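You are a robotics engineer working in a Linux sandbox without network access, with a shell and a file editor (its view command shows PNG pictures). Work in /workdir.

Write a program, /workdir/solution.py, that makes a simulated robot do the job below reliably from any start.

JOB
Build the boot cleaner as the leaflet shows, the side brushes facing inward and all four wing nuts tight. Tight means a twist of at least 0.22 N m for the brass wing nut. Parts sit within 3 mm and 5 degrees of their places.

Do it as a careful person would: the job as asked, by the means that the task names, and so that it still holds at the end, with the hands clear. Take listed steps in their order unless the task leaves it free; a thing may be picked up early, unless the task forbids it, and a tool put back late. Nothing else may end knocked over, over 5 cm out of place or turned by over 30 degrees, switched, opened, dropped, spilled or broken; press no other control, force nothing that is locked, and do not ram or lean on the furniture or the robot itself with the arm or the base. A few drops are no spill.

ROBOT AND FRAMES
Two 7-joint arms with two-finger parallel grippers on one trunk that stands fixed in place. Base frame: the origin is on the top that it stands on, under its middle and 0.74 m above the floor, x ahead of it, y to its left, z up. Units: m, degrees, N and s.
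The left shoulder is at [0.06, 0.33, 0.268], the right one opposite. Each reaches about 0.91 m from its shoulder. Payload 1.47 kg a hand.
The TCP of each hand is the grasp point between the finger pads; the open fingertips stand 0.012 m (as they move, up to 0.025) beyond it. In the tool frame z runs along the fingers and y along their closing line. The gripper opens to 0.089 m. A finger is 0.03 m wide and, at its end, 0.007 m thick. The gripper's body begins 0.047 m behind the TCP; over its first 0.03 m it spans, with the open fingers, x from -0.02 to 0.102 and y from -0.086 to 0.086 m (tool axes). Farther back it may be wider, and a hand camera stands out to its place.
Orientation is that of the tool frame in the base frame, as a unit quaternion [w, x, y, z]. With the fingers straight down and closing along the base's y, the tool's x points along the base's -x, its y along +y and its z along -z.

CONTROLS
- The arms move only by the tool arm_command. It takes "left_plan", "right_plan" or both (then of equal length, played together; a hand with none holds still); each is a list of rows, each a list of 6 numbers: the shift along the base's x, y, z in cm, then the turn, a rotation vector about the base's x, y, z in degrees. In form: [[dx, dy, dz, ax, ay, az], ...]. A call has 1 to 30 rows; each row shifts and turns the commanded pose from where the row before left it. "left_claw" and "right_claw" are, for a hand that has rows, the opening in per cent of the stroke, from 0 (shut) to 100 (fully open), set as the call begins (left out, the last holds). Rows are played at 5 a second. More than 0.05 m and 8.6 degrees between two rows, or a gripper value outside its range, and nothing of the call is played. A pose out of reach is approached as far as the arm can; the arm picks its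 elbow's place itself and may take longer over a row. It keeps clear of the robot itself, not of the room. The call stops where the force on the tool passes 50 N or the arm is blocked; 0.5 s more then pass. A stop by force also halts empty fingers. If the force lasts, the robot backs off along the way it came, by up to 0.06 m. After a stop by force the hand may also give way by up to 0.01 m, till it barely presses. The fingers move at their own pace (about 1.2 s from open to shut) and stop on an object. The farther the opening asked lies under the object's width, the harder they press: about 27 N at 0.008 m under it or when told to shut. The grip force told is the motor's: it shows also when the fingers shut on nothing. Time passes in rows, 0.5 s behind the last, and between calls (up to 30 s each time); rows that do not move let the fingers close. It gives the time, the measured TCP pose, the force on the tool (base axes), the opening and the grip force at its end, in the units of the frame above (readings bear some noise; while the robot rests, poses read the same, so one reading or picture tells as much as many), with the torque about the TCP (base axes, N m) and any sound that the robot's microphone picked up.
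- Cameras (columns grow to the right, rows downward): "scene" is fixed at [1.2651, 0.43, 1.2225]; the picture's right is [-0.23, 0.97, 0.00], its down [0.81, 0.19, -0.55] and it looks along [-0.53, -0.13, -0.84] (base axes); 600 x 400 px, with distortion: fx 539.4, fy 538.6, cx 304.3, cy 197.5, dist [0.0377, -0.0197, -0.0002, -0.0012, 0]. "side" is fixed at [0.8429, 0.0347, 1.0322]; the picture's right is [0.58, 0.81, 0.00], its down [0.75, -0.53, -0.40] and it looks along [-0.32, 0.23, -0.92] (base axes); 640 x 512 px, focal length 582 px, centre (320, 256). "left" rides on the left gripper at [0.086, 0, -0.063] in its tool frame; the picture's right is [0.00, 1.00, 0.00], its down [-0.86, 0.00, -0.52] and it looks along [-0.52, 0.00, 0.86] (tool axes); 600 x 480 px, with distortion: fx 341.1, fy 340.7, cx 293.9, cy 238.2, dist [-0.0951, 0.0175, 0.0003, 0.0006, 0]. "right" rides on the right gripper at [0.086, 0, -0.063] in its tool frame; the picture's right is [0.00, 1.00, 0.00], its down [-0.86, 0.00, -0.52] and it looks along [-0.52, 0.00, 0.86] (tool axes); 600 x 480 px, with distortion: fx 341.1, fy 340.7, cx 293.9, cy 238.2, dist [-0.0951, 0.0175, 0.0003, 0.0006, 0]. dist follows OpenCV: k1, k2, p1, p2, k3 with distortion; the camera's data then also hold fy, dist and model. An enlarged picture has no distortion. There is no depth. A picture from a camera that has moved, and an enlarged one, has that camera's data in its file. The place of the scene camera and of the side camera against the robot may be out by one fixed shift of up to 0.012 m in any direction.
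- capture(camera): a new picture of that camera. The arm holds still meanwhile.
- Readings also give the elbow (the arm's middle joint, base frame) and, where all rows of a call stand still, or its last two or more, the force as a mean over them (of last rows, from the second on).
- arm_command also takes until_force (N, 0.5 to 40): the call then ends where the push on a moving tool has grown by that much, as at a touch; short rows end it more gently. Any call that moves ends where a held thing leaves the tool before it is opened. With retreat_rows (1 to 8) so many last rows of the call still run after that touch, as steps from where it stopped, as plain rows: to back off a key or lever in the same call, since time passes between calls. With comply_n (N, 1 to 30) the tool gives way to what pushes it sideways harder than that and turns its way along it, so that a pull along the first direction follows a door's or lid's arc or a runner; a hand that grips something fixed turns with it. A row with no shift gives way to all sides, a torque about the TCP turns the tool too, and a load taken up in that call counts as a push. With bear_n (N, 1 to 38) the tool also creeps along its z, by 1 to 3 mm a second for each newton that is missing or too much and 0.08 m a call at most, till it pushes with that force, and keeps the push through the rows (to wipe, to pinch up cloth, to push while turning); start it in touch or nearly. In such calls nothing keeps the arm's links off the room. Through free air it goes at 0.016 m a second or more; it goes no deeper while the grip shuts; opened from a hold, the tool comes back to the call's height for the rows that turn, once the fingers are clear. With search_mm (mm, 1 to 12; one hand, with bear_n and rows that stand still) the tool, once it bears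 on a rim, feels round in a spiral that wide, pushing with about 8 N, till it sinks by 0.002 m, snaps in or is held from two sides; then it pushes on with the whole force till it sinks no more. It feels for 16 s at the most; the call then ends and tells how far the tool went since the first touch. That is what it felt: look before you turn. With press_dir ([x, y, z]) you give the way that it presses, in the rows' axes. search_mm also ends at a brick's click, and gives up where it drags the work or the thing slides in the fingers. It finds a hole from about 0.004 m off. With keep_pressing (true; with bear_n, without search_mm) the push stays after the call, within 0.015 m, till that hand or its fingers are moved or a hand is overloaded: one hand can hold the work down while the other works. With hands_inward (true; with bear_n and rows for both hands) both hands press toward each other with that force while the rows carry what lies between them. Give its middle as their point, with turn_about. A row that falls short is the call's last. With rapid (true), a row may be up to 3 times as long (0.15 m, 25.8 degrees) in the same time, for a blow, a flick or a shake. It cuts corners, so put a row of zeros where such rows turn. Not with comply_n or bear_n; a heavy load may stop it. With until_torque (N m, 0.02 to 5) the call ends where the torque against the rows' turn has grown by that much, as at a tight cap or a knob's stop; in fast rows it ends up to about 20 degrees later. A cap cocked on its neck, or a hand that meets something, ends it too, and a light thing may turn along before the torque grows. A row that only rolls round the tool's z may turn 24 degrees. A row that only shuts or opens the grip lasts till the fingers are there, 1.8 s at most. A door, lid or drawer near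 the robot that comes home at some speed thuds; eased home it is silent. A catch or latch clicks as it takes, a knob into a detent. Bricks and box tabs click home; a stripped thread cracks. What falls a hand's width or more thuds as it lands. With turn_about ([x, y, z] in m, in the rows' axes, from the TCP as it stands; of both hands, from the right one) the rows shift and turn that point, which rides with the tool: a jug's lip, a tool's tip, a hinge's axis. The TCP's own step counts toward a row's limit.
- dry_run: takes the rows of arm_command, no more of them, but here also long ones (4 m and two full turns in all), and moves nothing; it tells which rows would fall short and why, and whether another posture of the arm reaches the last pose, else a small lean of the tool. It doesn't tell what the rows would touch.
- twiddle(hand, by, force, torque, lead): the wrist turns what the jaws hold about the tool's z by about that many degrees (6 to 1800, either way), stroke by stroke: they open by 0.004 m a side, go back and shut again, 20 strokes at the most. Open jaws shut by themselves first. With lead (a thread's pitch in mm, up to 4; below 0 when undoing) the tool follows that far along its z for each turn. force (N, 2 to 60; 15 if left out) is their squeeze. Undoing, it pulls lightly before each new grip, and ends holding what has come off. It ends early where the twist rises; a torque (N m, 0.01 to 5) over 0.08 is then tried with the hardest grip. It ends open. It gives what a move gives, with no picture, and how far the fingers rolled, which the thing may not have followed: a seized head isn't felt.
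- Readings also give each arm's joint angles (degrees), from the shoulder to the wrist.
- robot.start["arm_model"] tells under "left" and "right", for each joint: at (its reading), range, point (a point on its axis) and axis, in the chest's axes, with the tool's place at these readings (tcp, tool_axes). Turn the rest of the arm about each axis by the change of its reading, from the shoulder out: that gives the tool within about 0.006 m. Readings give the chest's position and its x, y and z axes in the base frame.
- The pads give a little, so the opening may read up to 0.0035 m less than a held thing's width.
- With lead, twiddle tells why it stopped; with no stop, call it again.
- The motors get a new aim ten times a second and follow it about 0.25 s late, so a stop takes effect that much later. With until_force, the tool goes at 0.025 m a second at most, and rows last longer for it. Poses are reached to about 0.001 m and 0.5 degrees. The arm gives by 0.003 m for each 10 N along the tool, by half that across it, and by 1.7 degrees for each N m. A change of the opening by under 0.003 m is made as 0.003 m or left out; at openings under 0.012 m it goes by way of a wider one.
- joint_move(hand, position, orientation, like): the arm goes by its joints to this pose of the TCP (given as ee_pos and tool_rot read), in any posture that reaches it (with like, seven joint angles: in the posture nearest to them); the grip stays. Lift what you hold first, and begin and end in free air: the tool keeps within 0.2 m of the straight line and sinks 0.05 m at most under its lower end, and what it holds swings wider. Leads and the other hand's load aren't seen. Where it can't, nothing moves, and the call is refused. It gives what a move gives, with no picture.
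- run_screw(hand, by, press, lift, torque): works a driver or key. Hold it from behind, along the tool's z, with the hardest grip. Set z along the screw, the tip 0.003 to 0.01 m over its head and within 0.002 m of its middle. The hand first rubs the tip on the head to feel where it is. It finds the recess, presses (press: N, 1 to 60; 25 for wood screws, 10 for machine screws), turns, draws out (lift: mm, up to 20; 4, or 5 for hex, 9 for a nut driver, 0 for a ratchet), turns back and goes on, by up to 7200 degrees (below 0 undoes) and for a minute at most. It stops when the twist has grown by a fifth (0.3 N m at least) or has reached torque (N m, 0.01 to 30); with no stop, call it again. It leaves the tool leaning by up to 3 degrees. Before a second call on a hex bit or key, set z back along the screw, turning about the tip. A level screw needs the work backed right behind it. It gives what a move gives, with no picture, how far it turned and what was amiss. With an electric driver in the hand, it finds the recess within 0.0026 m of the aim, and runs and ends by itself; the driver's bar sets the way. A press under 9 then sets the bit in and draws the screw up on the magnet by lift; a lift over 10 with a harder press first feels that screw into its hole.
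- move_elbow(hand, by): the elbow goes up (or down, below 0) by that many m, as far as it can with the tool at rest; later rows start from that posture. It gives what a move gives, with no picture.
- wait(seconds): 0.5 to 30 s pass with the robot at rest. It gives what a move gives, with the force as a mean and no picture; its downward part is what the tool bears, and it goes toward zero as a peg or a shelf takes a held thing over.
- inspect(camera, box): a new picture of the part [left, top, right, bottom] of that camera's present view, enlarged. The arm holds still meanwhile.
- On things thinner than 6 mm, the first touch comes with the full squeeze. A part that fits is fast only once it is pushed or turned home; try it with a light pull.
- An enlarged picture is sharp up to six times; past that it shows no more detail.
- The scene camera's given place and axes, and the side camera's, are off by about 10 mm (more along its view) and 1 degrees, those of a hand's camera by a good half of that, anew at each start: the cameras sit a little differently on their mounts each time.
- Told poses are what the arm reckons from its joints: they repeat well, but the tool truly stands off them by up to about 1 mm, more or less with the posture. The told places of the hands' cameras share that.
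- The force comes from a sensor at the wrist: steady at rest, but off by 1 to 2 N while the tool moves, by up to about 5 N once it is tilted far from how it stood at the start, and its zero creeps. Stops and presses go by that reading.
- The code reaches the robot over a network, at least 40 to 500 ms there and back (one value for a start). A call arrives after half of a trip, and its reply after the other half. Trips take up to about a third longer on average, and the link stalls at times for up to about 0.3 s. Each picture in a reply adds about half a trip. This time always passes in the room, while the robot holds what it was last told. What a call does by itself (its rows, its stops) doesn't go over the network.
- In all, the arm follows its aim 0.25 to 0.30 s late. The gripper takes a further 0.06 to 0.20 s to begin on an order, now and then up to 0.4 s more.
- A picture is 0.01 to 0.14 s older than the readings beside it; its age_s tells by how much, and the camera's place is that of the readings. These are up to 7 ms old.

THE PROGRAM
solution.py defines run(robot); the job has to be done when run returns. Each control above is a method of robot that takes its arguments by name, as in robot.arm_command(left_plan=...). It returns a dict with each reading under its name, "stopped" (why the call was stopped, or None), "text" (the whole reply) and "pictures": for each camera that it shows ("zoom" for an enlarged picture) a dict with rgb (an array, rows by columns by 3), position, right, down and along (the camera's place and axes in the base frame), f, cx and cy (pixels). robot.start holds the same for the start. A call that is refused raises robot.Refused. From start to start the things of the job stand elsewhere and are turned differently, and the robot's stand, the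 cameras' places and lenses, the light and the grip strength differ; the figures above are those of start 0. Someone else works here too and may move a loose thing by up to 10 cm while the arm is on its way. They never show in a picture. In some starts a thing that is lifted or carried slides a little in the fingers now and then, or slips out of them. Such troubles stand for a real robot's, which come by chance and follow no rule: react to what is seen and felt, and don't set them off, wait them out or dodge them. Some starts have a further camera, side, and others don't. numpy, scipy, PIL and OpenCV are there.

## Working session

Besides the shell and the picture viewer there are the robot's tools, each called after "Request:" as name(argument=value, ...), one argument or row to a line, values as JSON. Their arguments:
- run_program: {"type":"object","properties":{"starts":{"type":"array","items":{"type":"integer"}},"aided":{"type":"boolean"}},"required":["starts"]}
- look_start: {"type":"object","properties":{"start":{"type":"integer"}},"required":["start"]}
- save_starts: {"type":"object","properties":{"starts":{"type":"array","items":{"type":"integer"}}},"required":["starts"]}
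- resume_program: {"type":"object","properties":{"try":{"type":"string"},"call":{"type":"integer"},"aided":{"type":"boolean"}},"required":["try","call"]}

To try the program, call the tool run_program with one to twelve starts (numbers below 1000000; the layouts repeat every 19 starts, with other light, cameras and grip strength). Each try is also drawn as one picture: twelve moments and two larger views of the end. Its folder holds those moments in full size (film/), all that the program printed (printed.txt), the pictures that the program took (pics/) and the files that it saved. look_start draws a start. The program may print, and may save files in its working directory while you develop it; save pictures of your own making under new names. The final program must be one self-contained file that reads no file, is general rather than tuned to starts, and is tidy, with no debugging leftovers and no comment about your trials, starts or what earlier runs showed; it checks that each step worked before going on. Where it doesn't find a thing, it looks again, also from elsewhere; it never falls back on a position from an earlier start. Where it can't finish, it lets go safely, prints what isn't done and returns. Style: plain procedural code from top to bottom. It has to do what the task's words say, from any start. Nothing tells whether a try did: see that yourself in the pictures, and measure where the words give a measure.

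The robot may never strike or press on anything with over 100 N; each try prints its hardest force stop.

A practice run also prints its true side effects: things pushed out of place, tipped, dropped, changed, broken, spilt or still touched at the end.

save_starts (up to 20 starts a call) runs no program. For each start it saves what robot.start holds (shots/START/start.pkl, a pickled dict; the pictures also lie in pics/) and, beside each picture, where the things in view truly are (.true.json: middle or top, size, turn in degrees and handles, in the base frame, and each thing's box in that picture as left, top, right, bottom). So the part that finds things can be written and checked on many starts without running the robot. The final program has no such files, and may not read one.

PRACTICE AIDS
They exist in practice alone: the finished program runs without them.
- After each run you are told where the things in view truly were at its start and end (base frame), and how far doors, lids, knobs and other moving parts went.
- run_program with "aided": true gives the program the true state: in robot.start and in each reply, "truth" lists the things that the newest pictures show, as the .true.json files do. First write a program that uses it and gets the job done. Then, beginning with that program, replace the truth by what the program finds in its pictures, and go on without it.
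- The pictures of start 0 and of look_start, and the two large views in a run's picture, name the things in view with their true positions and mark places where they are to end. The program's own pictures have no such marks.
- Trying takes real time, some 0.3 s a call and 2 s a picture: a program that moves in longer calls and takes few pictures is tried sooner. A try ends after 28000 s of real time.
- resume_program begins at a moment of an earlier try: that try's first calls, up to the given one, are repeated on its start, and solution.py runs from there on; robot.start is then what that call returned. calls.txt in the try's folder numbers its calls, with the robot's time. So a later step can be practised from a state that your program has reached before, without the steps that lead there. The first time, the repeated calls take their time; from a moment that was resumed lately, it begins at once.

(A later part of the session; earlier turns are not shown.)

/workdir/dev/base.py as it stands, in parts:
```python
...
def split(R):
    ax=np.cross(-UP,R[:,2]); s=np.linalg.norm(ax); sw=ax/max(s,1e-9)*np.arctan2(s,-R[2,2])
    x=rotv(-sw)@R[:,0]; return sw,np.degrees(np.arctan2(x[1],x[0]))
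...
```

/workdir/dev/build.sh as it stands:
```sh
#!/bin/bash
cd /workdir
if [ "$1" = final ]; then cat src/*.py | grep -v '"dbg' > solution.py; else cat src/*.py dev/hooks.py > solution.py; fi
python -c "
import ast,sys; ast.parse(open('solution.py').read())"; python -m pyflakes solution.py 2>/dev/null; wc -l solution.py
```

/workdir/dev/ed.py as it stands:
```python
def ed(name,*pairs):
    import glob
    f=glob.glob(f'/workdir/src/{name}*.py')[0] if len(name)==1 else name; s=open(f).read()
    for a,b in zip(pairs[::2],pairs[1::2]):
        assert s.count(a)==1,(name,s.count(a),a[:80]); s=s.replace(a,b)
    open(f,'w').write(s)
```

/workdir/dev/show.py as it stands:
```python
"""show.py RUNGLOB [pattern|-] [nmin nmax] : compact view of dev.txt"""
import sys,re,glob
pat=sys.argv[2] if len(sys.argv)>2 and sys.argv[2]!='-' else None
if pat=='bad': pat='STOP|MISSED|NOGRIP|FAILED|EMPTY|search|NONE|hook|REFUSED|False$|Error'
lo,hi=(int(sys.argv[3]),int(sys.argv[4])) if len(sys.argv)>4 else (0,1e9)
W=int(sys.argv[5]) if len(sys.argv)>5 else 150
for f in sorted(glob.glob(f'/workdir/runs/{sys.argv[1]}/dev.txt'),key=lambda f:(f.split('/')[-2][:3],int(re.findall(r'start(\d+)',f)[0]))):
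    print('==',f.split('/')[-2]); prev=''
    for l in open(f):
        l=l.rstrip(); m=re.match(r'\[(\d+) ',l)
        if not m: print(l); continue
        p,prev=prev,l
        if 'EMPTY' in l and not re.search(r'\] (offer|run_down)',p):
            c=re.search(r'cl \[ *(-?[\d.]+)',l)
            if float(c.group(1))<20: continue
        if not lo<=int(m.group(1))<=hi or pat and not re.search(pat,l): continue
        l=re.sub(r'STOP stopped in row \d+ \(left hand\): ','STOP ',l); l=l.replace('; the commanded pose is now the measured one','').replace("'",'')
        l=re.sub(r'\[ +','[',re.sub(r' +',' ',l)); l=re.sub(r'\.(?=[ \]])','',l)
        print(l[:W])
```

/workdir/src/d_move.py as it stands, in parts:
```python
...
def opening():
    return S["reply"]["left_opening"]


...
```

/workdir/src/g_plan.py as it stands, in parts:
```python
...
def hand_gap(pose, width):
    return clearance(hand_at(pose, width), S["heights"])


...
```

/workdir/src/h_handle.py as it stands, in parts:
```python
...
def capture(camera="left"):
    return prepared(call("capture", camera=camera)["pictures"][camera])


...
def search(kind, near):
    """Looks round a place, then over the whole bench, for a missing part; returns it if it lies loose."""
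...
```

```bash
cd /workdir; python dev/show.py '046_start188' 'take|put_down|search|NOGRIP|STOP|NONE|carry|Error|tighten [TF]' 0 3000 170
```

```text
== 046_start188
[665 1057] take ok wing nut [122 -212 -7] lean 91 -> pitch -0 roll -0 yaw -36 w 20.7 proper False at [-8.9 -9.2 16.1] F 28.2
[676 1078] put_down wing nut [222 0 8] lean 91 tilt 20
[691 1104] take ok wing nut [220 2 0] lean 90 -> pitch 0 roll 0 yaw -22 w 40.5 proper True at [-18 0 18.2] F 27.4
[698 1117] ELBOW [12.0, 66.0, -24.7, 64.8, -44.2, 77.1, 123.3] [0.3451, 0.292, 0.3439] [come_to_rest, put_down, fit] [252.9 8.1 53.8]
[699 1120] touch [sink, put_down, fit] [253.2 7.8 17.8] F [-1.0, -1.5, 0.3] M -0.15
[699 1120] ELBOW [11.2, 70.8, -24.4, 61.6, -43.4, 76.4, 124.8] [0.351, 0.2941, 0.3188] [sink, put_down, fit] [253.2 7.8 17.8]
[700 1121] ELBOW [11.2, 70.9, -24.4, 61.5, -43.3, 76.5, 124.8] [0.351, 0.2941, 0.3188] [sink, put_down, fit] [253.2 7.8 17.7]
[701 1122] ELBOW [11.2, 70.9, -24.4, 61.5, -43.3, 76.5, 124.8] [0.351, 0.2941, 0.3188] [glide, put_down, fit] [253.3 7.7 17.7]
[702 1123] ELBOW [11.2, 71.1, -24.4, 61.4, -43.3, 76.5, 124.9] [0.3513, 0.294, 0.318] [grip, put_down, fit] [253.4 7.7 16.6]
[703 1126] ELBOW [12.6, 64.6, -25.5, 65.5, -43.9, 77.3, 122.3] [0.343, 0.2899, 0.351] [glide, put_down, fit] [253.3 7.7 67.5]
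[703 1126] put_down wing nut [260 20 4] lean 22 tilt 68
[720 1151] take ok wing nut [256 14 3] lean 0 -> pitch 0 roll 0 yaw 85 w 39.9 proper True at [0.2 -0 33.4] F 26.8
[778 1286] take ok wing nut [-169 -189 0] lean 90 -> pitch -0 roll 0 yaw -78 w 40.5 proper True at [-18.2 -0 17.6] F 27.4
[789 1305] touch [sink, put_down, fit] [-193.3 -140.2 17.9] F [-0.2, -1.8, 0.2] M 0.17
[790 1306] touch [sink, put_down, fit] [-193.4 -140.1 17.9] F [0.0, -1.9, 0.1] M 0.21
[793 1311] put_down wing nut [-180 -140 4] lean 22 tilt 68
[811 1335] take ok wing nut [-184 -141 3] lean 0 -> pitch -0 roll -0 yaw 72 w 39.9 proper True at [0.3 0 32.6] F 27.8
[866 1463] take ok wing nut [-404 -100 0] lean 90 -> pitch 0 roll -0 yaw -24 w 40.5 proper True at [-18 -0 18] F 27.3
[873 1478] touch [sink, put_down, fit] [-233.6 -140 18.2] F [0.0, -1.7, -0.1] M 0.2
[874 1479] touch [sink, put_down, fit] [-233.9 -140 18.2] F [-0.3, -1.3, -0.1] M 0.15
[877 1484] put_down wing nut [-220 -140 5] lean 22 tilt 68
[897 1510] take ok wing nut [-223 -141 3] lean 0 -> pitch -0 roll 0 yaw 76 w 39.9 proper True at [0 -0 32.4] F 27.2
[940 1619] carry_out wing nut True cpu26
[951 1637] tighten True
[962 1654] tighten True
[974 1674] tighten True
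[987 1693] tighten True
```

```bash
cd /workdir; python dev/resume.py '031_start173' "$(sed 's/SIGN/1/' tmp/body2.txt)" 303
```

```text
(no output)
```

Request:
resume_program(
  try="031_start173",
  call=303,
)

```text
start 173: the program ran to its end; ended at 732 s after 135 calls; force stops 0; side effects: none; picture: runs/047_start173/film.png
truly, at the start (base frame, m): sole brush middle [0.385, 0.223, 0.03], turned 45.0 degrees; sole brush middle [0.342, 0.179, 0.03], turned 45.0 degrees; sole brush middle [0.654, 0.491, 0.03], turned 45.0 degrees; sole brush middle [0.698, 0.535, 0.03], turned 45.0 degrees; side brush middle [0.291, 0.128, 0.029], turned 45.0 degrees; top rail middle [0.243, 0.08, 0.021], turned 45.0 degrees; side brush middle [0.853, 0.458, 0.029], turned 137.0 degrees; top rail middle [0.797, 0.634, 0.021], turned 45.0 degrees; spacer sleeve middle [0.476, 0.101, 0.034], turned -11.0 degrees; spacer sleeve middle [0.609, 0.26, 0.034], turned -88.0 degrees; spacer sleeve middle [0.58, 0.215, 0.034], turned 40.0 degrees; spacer sleeve middle [0.792, 0.486, 0.034], turned -124.0 degrees; brass wing nut middle [0.425, 0.013, 0.017], turned 40.0 degrees; brass wing nut middle [0.512, 0.063, 0.017], turned 43.0 degrees; brass wing nut middle [0.535, 0.144, 0.017], turned 165.0 degrees; brass wing nut middle [0.77, 0.385, 0.017], turned 51.0 degrees
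truly, at the end (base frame, m): sole brush middle [0.512, 0.328, 0.038], turned 45.0 degrees; sole brush middle [0.478, 0.293, 0.038], turned 45.0 degrees; sole brush middle [0.547, 0.365, 0.038], turned 45.0 degrees; sole brush middle [0.584, 0.4, 0.038], turned 45.0 degrees; side brush middle [0.604, 0.42, 0.087], turned -135.0 degrees; top rail middle [0.243, 0.08, 0.021], turned 45.0 degrees; side brush middle [0.457, 0.273, 0.087], turned 45.0 degrees; top rail middle [0.797, 0.634, 0.021], turned 45.0 degrees; spacer sleeve middle [0.411, 0.298, 0.042], turned 44.0 degrees; spacer sleeve middle [0.649, 0.395, 0.042], turned -86.0 degrees; spacer sleeve middle [0.482, 0.227, 0.042], turned 11.0 degrees; spacer sleeve middle [0.578, 0.466, 0.042], turned -105.0 degrees; brass wing nut middle [0.426, 0.013, 0.017], turned 40.0 degrees; brass wing nut middle [0.512, 0.063, 0.017], turned 43.0 degrees; brass wing nut middle [0.535, 0.144, 0.017], turned 165.0 degrees; brass wing nut middle [0.77, 0.385, 0.017], turned 51.0 degrees
80.12203887716612 0.07532181926492526
side brush [-273.  -79.   12.] lean 0
True
calls 438 time 731.6 cpu 11
```

```bash
cd /workdir; python dev/resume.py '031_start181' "$(sed 's/SIGN/-1/' tmp/body2.txt)" 295
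```

```text
(no output)
```

Request:
resume_program(
  try="031_start181",
  call=295,
)

```text
start 181: the program ran to its end; ended at 677 s after 131 calls; force stops 0; side effects: none; picture: runs/048_start181/film.png
truly, at the start (base frame, m): sole brush middle [0.385, 0.223, 0.03], turned 45.0 degrees; sole brush middle [0.342, 0.179, 0.03], turned 45.0 degrees; sole brush middle [0.654, 0.491, 0.03], turned 45.0 degrees; sole brush middle [0.698, 0.535, 0.03], turned 45.0 degrees; side brush middle [0.291, 0.128, 0.029], turned 45.0 degrees; top rail middle [0.243, 0.08, 0.021], turned 45.0 degrees; side brush middle [0.749, 0.586, 0.029], turned -135.0 degrees; top rail middle [0.797, 0.634, 0.021], turned 45.0 degrees; spacer sleeve middle [0.404, 0.041, 0.034], turned -149.0 degrees; spacer sleeve middle [0.44, 0.115, 0.034], turned 97.0 degrees; spacer sleeve middle [0.681, 0.343, 0.034], turned 162.0 degrees; spacer sleeve middle [0.766, 0.442, 0.034], turned 125.0 degrees; brass wing nut middle [0.67, 0.274, 0.017], turned 12.0 degrees; brass wing nut middle [0.535, 0.129, 0.017], turned 24.0 degrees; brass wing nut middle [0.841, 0.464, 0.017], turned -58.0 degrees; brass wing nut middle [0.749, 0.302, 0.017], turned -152.0 degrees
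truly, at the end (base frame, m): sole brush middle [0.513, 0.328, 0.038], turned 45.0 degrees; sole brush middle [0.477, 0.293, 0.038], turned 45.0 degrees; sole brush middle [0.548, 0.364, 0.038], turned 45.0 degrees; sole brush middle [0.584, 0.399, 0.038], turned 45.0 degrees; side brush middle [0.457, 0.273, 0.087], turned 45.0 degrees; top rail middle [0.243, 0.08, 0.021], turned 45.0 degrees; side brush middle [0.604, 0.42, 0.087], turned -135.0 degrees; top rail middle [0.797, 0.634, 0.021], turned 45.0 degrees; spacer sleeve middle [0.411, 0.299, 0.042], turned -82.0 degrees; spacer sleeve middle [0.482, 0.228, 0.042], turned -177.0 degrees; spacer sleeve middle [0.649, 0.394, 0.042], turned -170.0 degrees; spacer sleeve middle [0.577, 0.465, 0.042], turned 145.0 degrees; brass wing nut middle [0.67, 0.274, 0.017], turned 12.0 degrees; brass wing nut middle [0.535, 0.129, 0.017], turned 24.0 degrees; brass wing nut middle [0.841, 0.464, 0.017], turned -58.0 degrees; brass wing nut middle [0.749, 0.302, 0.017], turned -152.0 degrees
80.03115911917392 0.09162856099672807
side brush [237. -16.  12.] lean 0
True
calls 426 time 676.7 cpu 10
```

```bash
cd /workdir; python dev/show.py '04[78]_start1*' 'take|put_down side|search|NOGRIP|STOP|NONE|carry|Error' 0 2000 170
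```

```text
== 047_start173
[319 531] take ok side brush [307 -149 12] lean 0 -> pitch 38 roll -0 yaw 41 w 52.0 proper True at [23.5 14 62.1] F 24.2
[334 557] search side brush near [-297 -114 74] -> side brush [-273 -79 12] lean 0 missing False
[349 582] take ok side brush [-274 -79 12] lean 0 -> pitch 0 roll -0 yaw 92 w 52.0 proper True at [-0 14 29.8] F 23.2
[399 662] take ok side brush [-325 17 12] lean 0 -> pitch -0 roll -0 yaw -4 w 52.0 proper True at [0.3 14 30.8] F 23.7
[438 732] carry_out side brush True cpu4
== 048_start181
[310 497] take ok side brush [324 15 12] lean 0 -> pitch 30 roll -0 yaw -68 w 52.1 proper True at [15.9 -14 49.2] F 23.9
[327 526] search side brush near [219 -44 62] -> side brush [237 -16 12] lean 0 missing False
[343 550] take ok side brush [237 -16 12] lean 0 -> pitch -0 roll 0 yaw 21 w 52.1 proper True at [-0.1 -14 30 ] F 23.7
[392 626] take ok side brush [-324 15 12] lean 0 -> pitch 0 roll 0 yaw -4 w 52.1 proper True at [0.8 14 30.6] F 23.5
[426 677] carry_out side brush True
```

```bash
cd /workdir; grep -n "STOP" runs/031_start186/dev.txt | cut -c1-250; python dev/show.py '031_start186' 'take|put_down|sink|STOP|touch' 640 900 170 | grep -v "offer\|tighten" | head -50; grep -h -c STOP runs/0[23]*/dev.txt | tr '\n' ' '
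```

```text
4:[45 67]     STOP stopped in row 8 (left hand): the held thing left the tool; the commanded pose is now the measured one ['glide', 'travel', 'offer'] [-190.2   15.   166.9] F [-0.3, 0.1, -0.4] M -0.01
99:[365 536]     STOP stopped in row 8 (left hand): the held thing left the tool; the commanded pose is now the measured one ['glide', 'travel', 'offer'] [303.8 109.5 165.7] F [-0.8, 0.3, 0.4] M 0.02
201:[697 1095]     STOP stopped in row 1 (left hand): the held thing left the tool; the commanded pose is now the measured one ['glide', 'lower', 'travel'] [-214.  -120.7   85.4] F [-1.3, 1.3, -0.2] M -0.18
218:[777 1219]     STOP stopped in row 11 (left hand): the force on the tool passed its limit at 50 N (the readings are from after the ['sink', 'put_down', 'fit'] [-244.8 -116.9   21.7] F [-1.3, 0.7, 0.6] M -0.03
220:[779 1222]     STOP stopped in row 1 (left hand): the force on the tool passed its limit at 50 N (the readings are from after the  ['glide', 'put_down', 'fit'] [-245.2 -116.5   21.9] F [-1.3, 0.2, 0.0] M 0.0
221:[780 1222]     STOP stopped in row 1 (left hand): the force on the tool passed its limit at 50 N (the readings are from after the  ['grip', 'put_down', 'fit'] [-244.7 -115.7   21.7] F [-1.4, 0.9, 0.2] M -0.04
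== 031_start186
[654 1030] take ok wing nut [-62 -199 -5] lean 79 -> pitch 0 roll 0 yaw -16 w 40.3 proper True at [17.7 -0 24.5] F 27.5
[665 1048] touch [sink, put_down, fit] [-154.8 -145.6 25.4] F [-1.1, 1.0, -0.3] M 0.02
[666 1050] touch [sink, put_down, fit] [-155.8 -145.2 23 ] F [-1.1, 0.9, 0.4] M 0.02
[667 1051] touch [sink, put_down, fit] [-155.8 -145.3 22.8] F [-1.2, 0.8, 0.1] M 0.02
[667 1051] sink 3 left 5.4 at [-155.8 -145.3 22.8]
[670 1055] put_down wing nut [-161 -140 0] lean 79 tilt 0
[691 1085] take ok wing nut [-160 -140 1] lean 90 -> pitch -0 roll 1 yaw 23 w 40.3 proper True at [-17.4 -0 17.4] F 27.2
[697 1095] STOP the held thing left the tool [glide, lower, travel] [-214 -120.7 85.4] F [-1.3, 1.3, -0.2] M -0.18
[697 1095] put_down None tilt 68
[717 1124] take ok wing nut [-227 -121 0] lean 123 -> pitch -0 roll 0 yaw -71 w 40.3 proper True at [-14.7 0 12 ] F 27.3
[726 1139] touch [sink, put_down, fit] [-237.4 -125.4 17.6] F [-1.0, 1.0, 0.1] M 0.03
[727 1140] sink 3 left 0.1 at [-237.4 -125.3 17.6]
[730 1144] put_down wing nut [-239 -120 -0] lean 123 tilt 1
[745 1168] take ok wing nut [-239 -120 0] lean 123 -> pitch 0 roll 0 yaw 3 w 40.3 proper True at [-15.6 0 12.2] F 27.4
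[751 1179] sink 3 left 0.3 at [-243.3 -116.4 21.6]
[754 1183] put_down wing nut [-240 -120 3] lean 88 tilt 35
[770 1207] take ok wing nut [-236 -125 0] lean 123 -> pitch -0 roll 0 yaw 29 w 40.3 proper True at [-14.4 -0 12.4] F 28.0
[777 1219] STOP the force on the tool passed its limit at 50 N (the readings are from after the [sink, put_down, fit] [-244.8 -116.9 21.7] F [-1.3, 0.7, 0.6] M -0.03
[778 1220] sink 3 left 0.6 at [-245 -117 21.4]
[779 1222] STOP the force on the tool passed its limit at 50 N (the readings are from after the [glide, put_down, fit] [-245.2 -116.5 21.9] F [-1.3, 0.2, 0.0] M 0.0
[780 1222] STOP the force on the tool passed its limit at 50 N (the readings are from after the [grip, put_down, fit] [-244.7 -115.7 21.7] F [-1.4, 0.9, 0.2] M -0.04
[781 1224] put_down wing nut [-241 -121 3] lean 88 tilt 34
[797 1245] take ok wing nut [-239 -122 1] lean 90 -> pitch 0 roll -0 yaw 32 w 40.3 proper True at [-17.5 -0 16.8] F 26.8
[806 1260] touch [sink, put_down, fit] [-253.1 -120 18 ] F [-1.4, 1.5, 0.5] M -0.18
[807 1261] touch [sink, put_down, fit] [-253.1 -119.9 18 ] F [-1.5, 1.3, 0.5] M -0.19
[807 1261] sink 3 left 1.7 at [-253.1 -119.9 18 ]
[810 1266] put_down wing nut [-240 -120 5] lean 22 tilt 68
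[831 1292] take ok wing nut [-243 -120 3] lean 0 -> pitch 0 roll 0 yaw 80 w 39.9 proper True at [0 -0 33.1] F 27.3
[845 1309] sink 4 left 13.8 at [-117.7 49.8 142.9]
[888 1432] take ok wing nut [154 -207 -6] lean 0 -> pitch 15 roll 0 yaw -8 w 39.9 proper True at [-5.2 -0 37.5] F 27.5
[894 1443] touch [sink, put_down, fit] [216.1 60.9 29.9] F [-1.6, 1.5, 0.5] M -0.02
[895 1444] touch [sink, put_down, fit] [216 61 29.9] F [-1.6, 1.4, 0.5] M -0.02
[895 1444] sink 3 left 7.7 at [216 61 29.9]
[898 1449] put_down wing nut [220 59 3] lean 0 tilt 15
2 0 2 6 4 1 1 3 0 2 0 0 0 0 0 0 0 6 5 1 4 0 1 1 1 0 0 1 0 0 2 3 2 0 1 0 3 0 0 0 0 0 1 2 5 3 0 0 2 1 0 1 6 1 0 0 0 0 
```

```bash
cd /workdir; ls runs/031_start186; cat runs/031_start186/printed.txt; grep -n "limit at 50" runs/0[2-4]*/dev.txt | cut -c1-30,150-260
```

```text
calls.txt
dev.txt
film
film.png
log.pkl
pics
printed.txt
solution.py
The boot cleaner is built and its wing nuts are tight.
calls 1129 time 1887.5 cpu 138
runs/027_start134/dev.txt:320:om after the ['sink', 'put_down', 'fit'] [-337.5 -114.7   21.4] F [1.2, -0.1, 1.4] M -0.05
runs/027_start134/dev.txt:321:m after the  ['sink', 'put_down', 'fit'] [-337.  -114.7   21.6] F [0.6, 0.4, 0.8] M -0.03
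runs/027_start134/dev.txt:323:m after the  ['glide', 'put_down', 'fit'] [-337.1 -114.2   21.5] F [0.3, 0.6, 2.2] M -0.01
runs/027_start134/dev.txt:324:m after the  ['grip', 'put_down', 'fit'] [-337.1 -114.2   21.1] F [0.4, 0.4, 0.9] M -0.02
runs/029_start152/dev.txt:72:[fter the  ['sink', 'offer', 'fit'] [-128.8   47.9   60.9] F [0.5, -0.2, -0.2] M 0.02
runs/031_start186/dev.txt:218:m after the ['sink', 'put_down', 'fit'] [-244.8 -116.9   21.7] F [-1.3, 0.7, 0.6] M -0.03
runs/031_start186/dev.txt:220: after the  ['glide', 'put_down', 'fit'] [-245.2 -116.5   21.9] F [-1.3, 0.2, 0.0] M 0.0
runs/031_start186/dev.txt:221: after the  ['grip', 'put_down', 'fit'] [-244.7 -115.7   21.7] F [-1.4, 0.9, 0.2] M -0.04
```

```bash
cd /workdir; cat > solution.py <<'E'
import numpy as np, cv2
from scipy.spatial.transform import Rotation
def run(robot):
    r=robot.start
    def shot():
        p=robot.capture(camera='scene')['pictures']['scene']
        d=np.array(r['left_ee_pos'])-[0,0,0.035]-p['position']; x,y=[p['c'+a]+p['f']*(d@p[k])/(d@p['along']) for a,k in (('x','right'),('y','down'))]
        robot.inspect(camera='scene',box=[int(x-40),int(y-32),int(x+40),int(y+32)]); robot.capture(camera='left')
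    def mv(rows,**k):
        a=robot.arm_command(left_plan=rows,**k); print(a['left_ee_pos'],a['left_ft_force'],a['left_moment'],a['left_opening'],a['stopped']); return a
    print(r['left_ee_pos'],r['left_tool_rot'],r['left_joint angles'],r['left_elbow'])
    a=mv([[0,0,-(r['left_ee_pos'][2]-0.042)*100/8,0,0,0]]*8,until_force=3)
    for i in range(8):
        a=mv([[0,0,-0.07,0,0,0]],until_force=3)
        if a['stopped']: break
    print(a['text'][:600]); shot()
E
sed -n 770,781p runs/031_start186/calls.txt
```

```text
770 1207.1 s arm_command
771 1209.1 s arm_command
772 1212.0 s arm_command
773 1213.0 s move_elbow
774 1213.9 s arm_command
775 1214.8 s arm_command
776 1215.8 s arm_command
777 1219.3 s arm_command
778 1220.2 s arm_command
779 1221.6 s arm_command
780 1222.3 s arm_command
781 1224.4 s arm_command
```

Request:
resume_program(
  try="031_start186",
  call=776,
)

```text
start 186: the program ran to its end; ended at 1227 s after 11 calls; force stops 1, the hardest at 50 N; side effects: bs board is still touched; bs nut3 is still touched; picture: runs/049_start186/film.png
truly, at the start (base frame, m): sole brush middle [0.385, 0.223, 0.03], turned 45.0 degrees; sole brush middle [0.342, 0.179, 0.03], turned 45.0 degrees; sole brush middle [0.654, 0.491, 0.03], turned 45.0 degrees; sole brush middle [0.698, 0.535, 0.03], turned 45.0 degrees; side brush middle [0.291, 0.128, 0.029], turned 45.0 degrees; top rail middle [0.243, 0.08, 0.021], turned 45.0 degrees; side brush middle [0.696, 0.648, 0.029], turned -137.0 degrees; top rail middle [0.797, 0.634, 0.021], turned 45.0 degrees; spacer sleeve middle [0.434, 0.12, 0.034], turned -83.0 degrees; spacer sleeve middle [0.376, 0.051, 0.034], turned 28.0 degrees; spacer sleeve middle [0.709, 0.4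, 0.034], turned -90.0 degrees; spacer sleeve middle [0.615, 0.277, 0.034], turned 45.0 degrees; brass wing nut middle [0.646, 0.235, 0.017], turned 135.0 degrees; brass wing nut middle [0.421, 0.001, 0.017], turned -138.0 degrees; brass wing nut middle [0.786, 0.309, 0.011], turned -99.0 degrees; brass wing nut middle [0.626, 0.162, 0.01], turned -121.0 degrees
truly, at the end (base frame, m): sole brush middle [0.514, 0.33, 0.038], turned 45.0 degrees; sole brush middle [0.479, 0.294, 0.038], turned 45.0 degrees; sole brush middle [0.55, 0.365, 0.038], turned 45.0 degrees; sole brush middle [0.585, 0.4, 0.038], turned 45.0 degrees; side brush middle [0.458, 0.274, 0.087], turned 45.0 degrees; top rail middle [0.448, 0.264, 0.111], turned 44.0 degrees; side brush middle [0.605, 0.42, 0.087], turned -136.0 degrees; top rail middle [0.615, 0.43, 0.112], turned -135.0 degrees; spacer sleeve middle [0.482, 0.228, 0.042], turned -93.0 degrees; spacer sleeve middle [0.412, 0.299, 0.042], turned 89.0 degrees; spacer sleeve middle [0.58, 0.466, 0.042], turned -11.0 degrees; spacer sleeve middle [0.65, 0.394, 0.042], turned 52.0 degrees; brass wing nut middle [0.482, 0.229, 0.126], turned 152.0 degrees; brass wing nut middle [0.421, 0.001, 0.017], turned -138.0 degrees; brass wing nut middle [0.786, 0.309, 0.011], turned -99.0 degrees; brass wing nut middle [0.447, 0.092, 0.02], turned -90.0 degrees
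[0.4403, 0.0912, 0.0706] [0.0, 0.955, 0.001, 0.296] [62.3, 7.1, -30.3, 144.1, -89.6, 14.5, 119.0] [0.121, 0.2711, 0.5532]
[0.44, 0.0909, 0.0424] [-1.4, 1.0, -0.2] [-0.14, -0.15, -0.05] 0.0403 None
[0.4398, 0.0909, 0.0413] [-1.5, 1.1, -0.2] [-0.15, -0.16, -0.05] 0.0403 None
[0.4397, 0.0909, 0.0401] [-1.5, 1.1, -0.3] [-0.17, -0.17, -0.06] 0.0403 None
[0.4397, 0.0909, 0.0402] [-1.4, 1.1, -0.2] [-0.16, -0.16, -0.06] 0.0403 None
[0.44, 0.0909, 0.039] [-1.5, 1.1, -0.3] [-0.16, -0.18, -0.05] 0.0403 None
[0.44, 0.0906, 0.0379] [-1.4, 0.9, -0.2] [-0.13, -0.17, -0.03] 0.0403 None
[0.44, 0.0907, 0.0379] [-1.4, 0.9, -0.1] [-0.14, -0.16, -0.04] 0.0403 None
[0.4401, 0.0905, 0.0391] [-0.9, 0.8, 0.9] [-0.14, -0.05, -0.04] 0.0403 stopped in row 1 (left hand): the force on the tool passed its limit at 50 N (the readings are from after the stop); the commanded pose is now the measured one
time_s: 1224.6
left_ee_pos: [0.4401, 0.0905, 0.0391]
left_tool_rot: [0.001, 0.955, 0.001, 0.296]
left_ft_force: [-0.9, 0.8, 0.9]
left_moment: [-0.14, -0.05, -0.04]
left_opening: 0.0403
left_gripper_force: 27.6
left_joint angles: [64.3, 14.6, -32.3, 140.8, -101.1, 11.3, 133.5]
left_elbow: [0.1358, 0.2371, 0.5401]
right_ee_pos: [0.3493, -0.2797, 0.3601]
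right_tool_rot: [0.0, 0.001, 1.0, 0.0]
right_ft_force: [0.1, 0.4, 0.1]
right_moment: [-0.07, 0.0, 0.0]
right_opening: 0.0889
right_gripper_force: 0.0
right_joint angles: [32.5, -37.1, -15.1, 126.5, -9.0, 89.7, -159.5]
right_elbow: [-0.0479, -0.41
```

```bash
cd /workdir; python - <<'E'
import glob,re,collections,numpy as np
D=collections.defaultdict(list)
for f in sorted(glob.glob('runs/0[2-4]*/dev.txt')):
    if int(f[5:8])<27: continue
    L=open(f).read().split('\n')
    for i,l in enumerate(L):
        m=re.search(r'put_down (wing nut|top rail|sleeve) .* lean (\d+) tilt (\d+)',l)
        if m:
            nx=next((x for x in L[i+1:] if ' take ' in x and m.group(1) in x),'')
            sk=next((x for x in L[:i][::-1] if ' sink ' in x),'')
            n=re.search(r'lean (\d+)',nx)
            D[m.group(1),int(round(int(m.group(2))/11)*11),int(round(int(m.group(3))/17)*17)].append((float(re.search(r'left (\S+)',sk).group(1)),int(n.group(1)) if n else -1))
for k,v in sorted(D.items()): print(k,len(v),' '.join(f'{a}>{b}' for a,b in sorted(v))[:700])
E
```

```text
('sleeve', 11, 68) 1 7.4>0
('sleeve', 88, 0) 1 4.3>90
('sleeve', 99, 17) 1 -0.5>90
('top rail', 0, 34) 21 0.3>0 0.3>0 0.4>0 0.6>0 0.6>0 0.6>0 0.7>0 0.8>0 0.8>0 0.9>0 1.0>0 1.0>0 1.0>0 1.1>0 1.3>0 1.3>0 1.3>0 1.4>0 1.5>0 1.7>0 1.7>0
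('wing nut', 0, 0) 1 2.0>0
('wing nut', 0, 17) 5 7.2>0 7.5>0 7.6>0 7.7>0 9.0>0
('wing nut', 11, 34) 1 4.0>0
('wing nut', 11, 51) 5 0.1>123 0.3>0 0.6>0 1.6>0 2.0>0
('wing nut', 22, 34) 1 5.2>0
('wing nut', 22, 51) 1 4.8>0
('wing nut', 22, 68) 127 -0.6>3 -0.4>0 -0.0>0 -0.0>0 0.2>0 0.2>0 0.2>0 0.2>0 0.3>0 0.4>0 0.5>0 0.6>0 0.6>0 0.6>0 0.7>0 0.7>0 0.7>0 0.8>0 0.8>0 0.9>0 0.9>0 0.9>0 1.0>0 1.0>0 1.0>0 1.0>0 1.0>0 1.0>0 1.1>0 1.1>0 1.1>0 1.1>0 1.2>0 1.2>0 1.3>0 1.3>0 1.3>0 1.3>0 1.3>0 1.4>0 1.4>0 1.4>0 1.4>0 1.4>0 1.5>0 1.5>0 1.5>0 1.5>0 1.5>0 1.5>0 1.5>0 1.5>0 1.6>0 1.6>0 1.6>0 1.7>0 1.7>0 1.7>0 1.7>0 1.7>0 1.8>0 1.8>0 1.8>0 1.8>0 1.8>0 1.9>0 1.9>0 1.9>0 1.9>0 1.9>0 1.9>0 2.0>0 2.0>0 2.0>0 2.0>0 2.0>0 2.0>0 2.0>0 2.0>0 2.1>0 2.1>0 2.2>0 2.2>0 2.2>0 2.2>0 2.2>0 2.2>0 2.3>0 2.3>0 2.3>0 2.3>0 2.3>0 2.4>0 2.4>0 2.4>0 2.5>0 2.5>0 2.5>0 2.5>0 2.5>0 2.6>0 2.6>0 2.6>0 2.6>0 2.6>0 2.7>0 2.7>0 2.8>0 2.8>0 2.9>0 2.9>0 3.1>0 3.1>0 3.1>0 3.1>0 3.2>0 
('wing nut', 77, 0) 1 5.4>90
('wing nut', 77, 17) 1 1.0>90
('wing nut', 77, 34) 1 0.3>123
('wing nut', 88, 0) 24 -0.2>91 -0.1>90 0.3>90 0.3>90 0.5>90 0.6>90 0.6>91 0.8>90 0.8>93 0.9>90 0.9>90 0.9>92 1.0>92 1.0>93 1.1>91 1.1>93 1.2>93 1.5>90 2.0>89 6.1>0 6.3>0 7.6>91 8.8>90 10.9>91
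('wing nut', 88, 17) 5 0.3>90 0.5>90 2.7>90 6.5>93 6.6>91
('wing nut', 88, 34) 13 -0.3>90 -0.3>90 0.0>90 0.2>90 0.3>123 0.4>90 0.4>90 0.6>90 0.6>90 0.7>90 0.7>90 1.4>90 1.4>90
('wing nut', 99, 0) 3 0.9>95 1.2>96 7.5>90
('wing nut', 99, 17) 1 6.7>95
('wing nut', 121, 0) 2 0.1>123 0.4>123
('wing nut', 121, 34) 1 5.5>123
```

```bash
cd /workdir/dev; python - <<'E'
from ed import ed
ed('h','hand_gap(place, opening()) - 0.0015, -0.0015, 0.008)','hand_gap(place, opening()) - 0.002, -0.002, 0.008)')
ed('g','(0.001 if rolled else 0.002)','(0.001 if rolled and not pitch else 0.002)')
E
cd ..; dev/build.sh final; awk 'length>120' solution.py; grep -c dbg solution.py; dev/build.sh
```

```text
1645 solution.py
0
1726 solution.py
```

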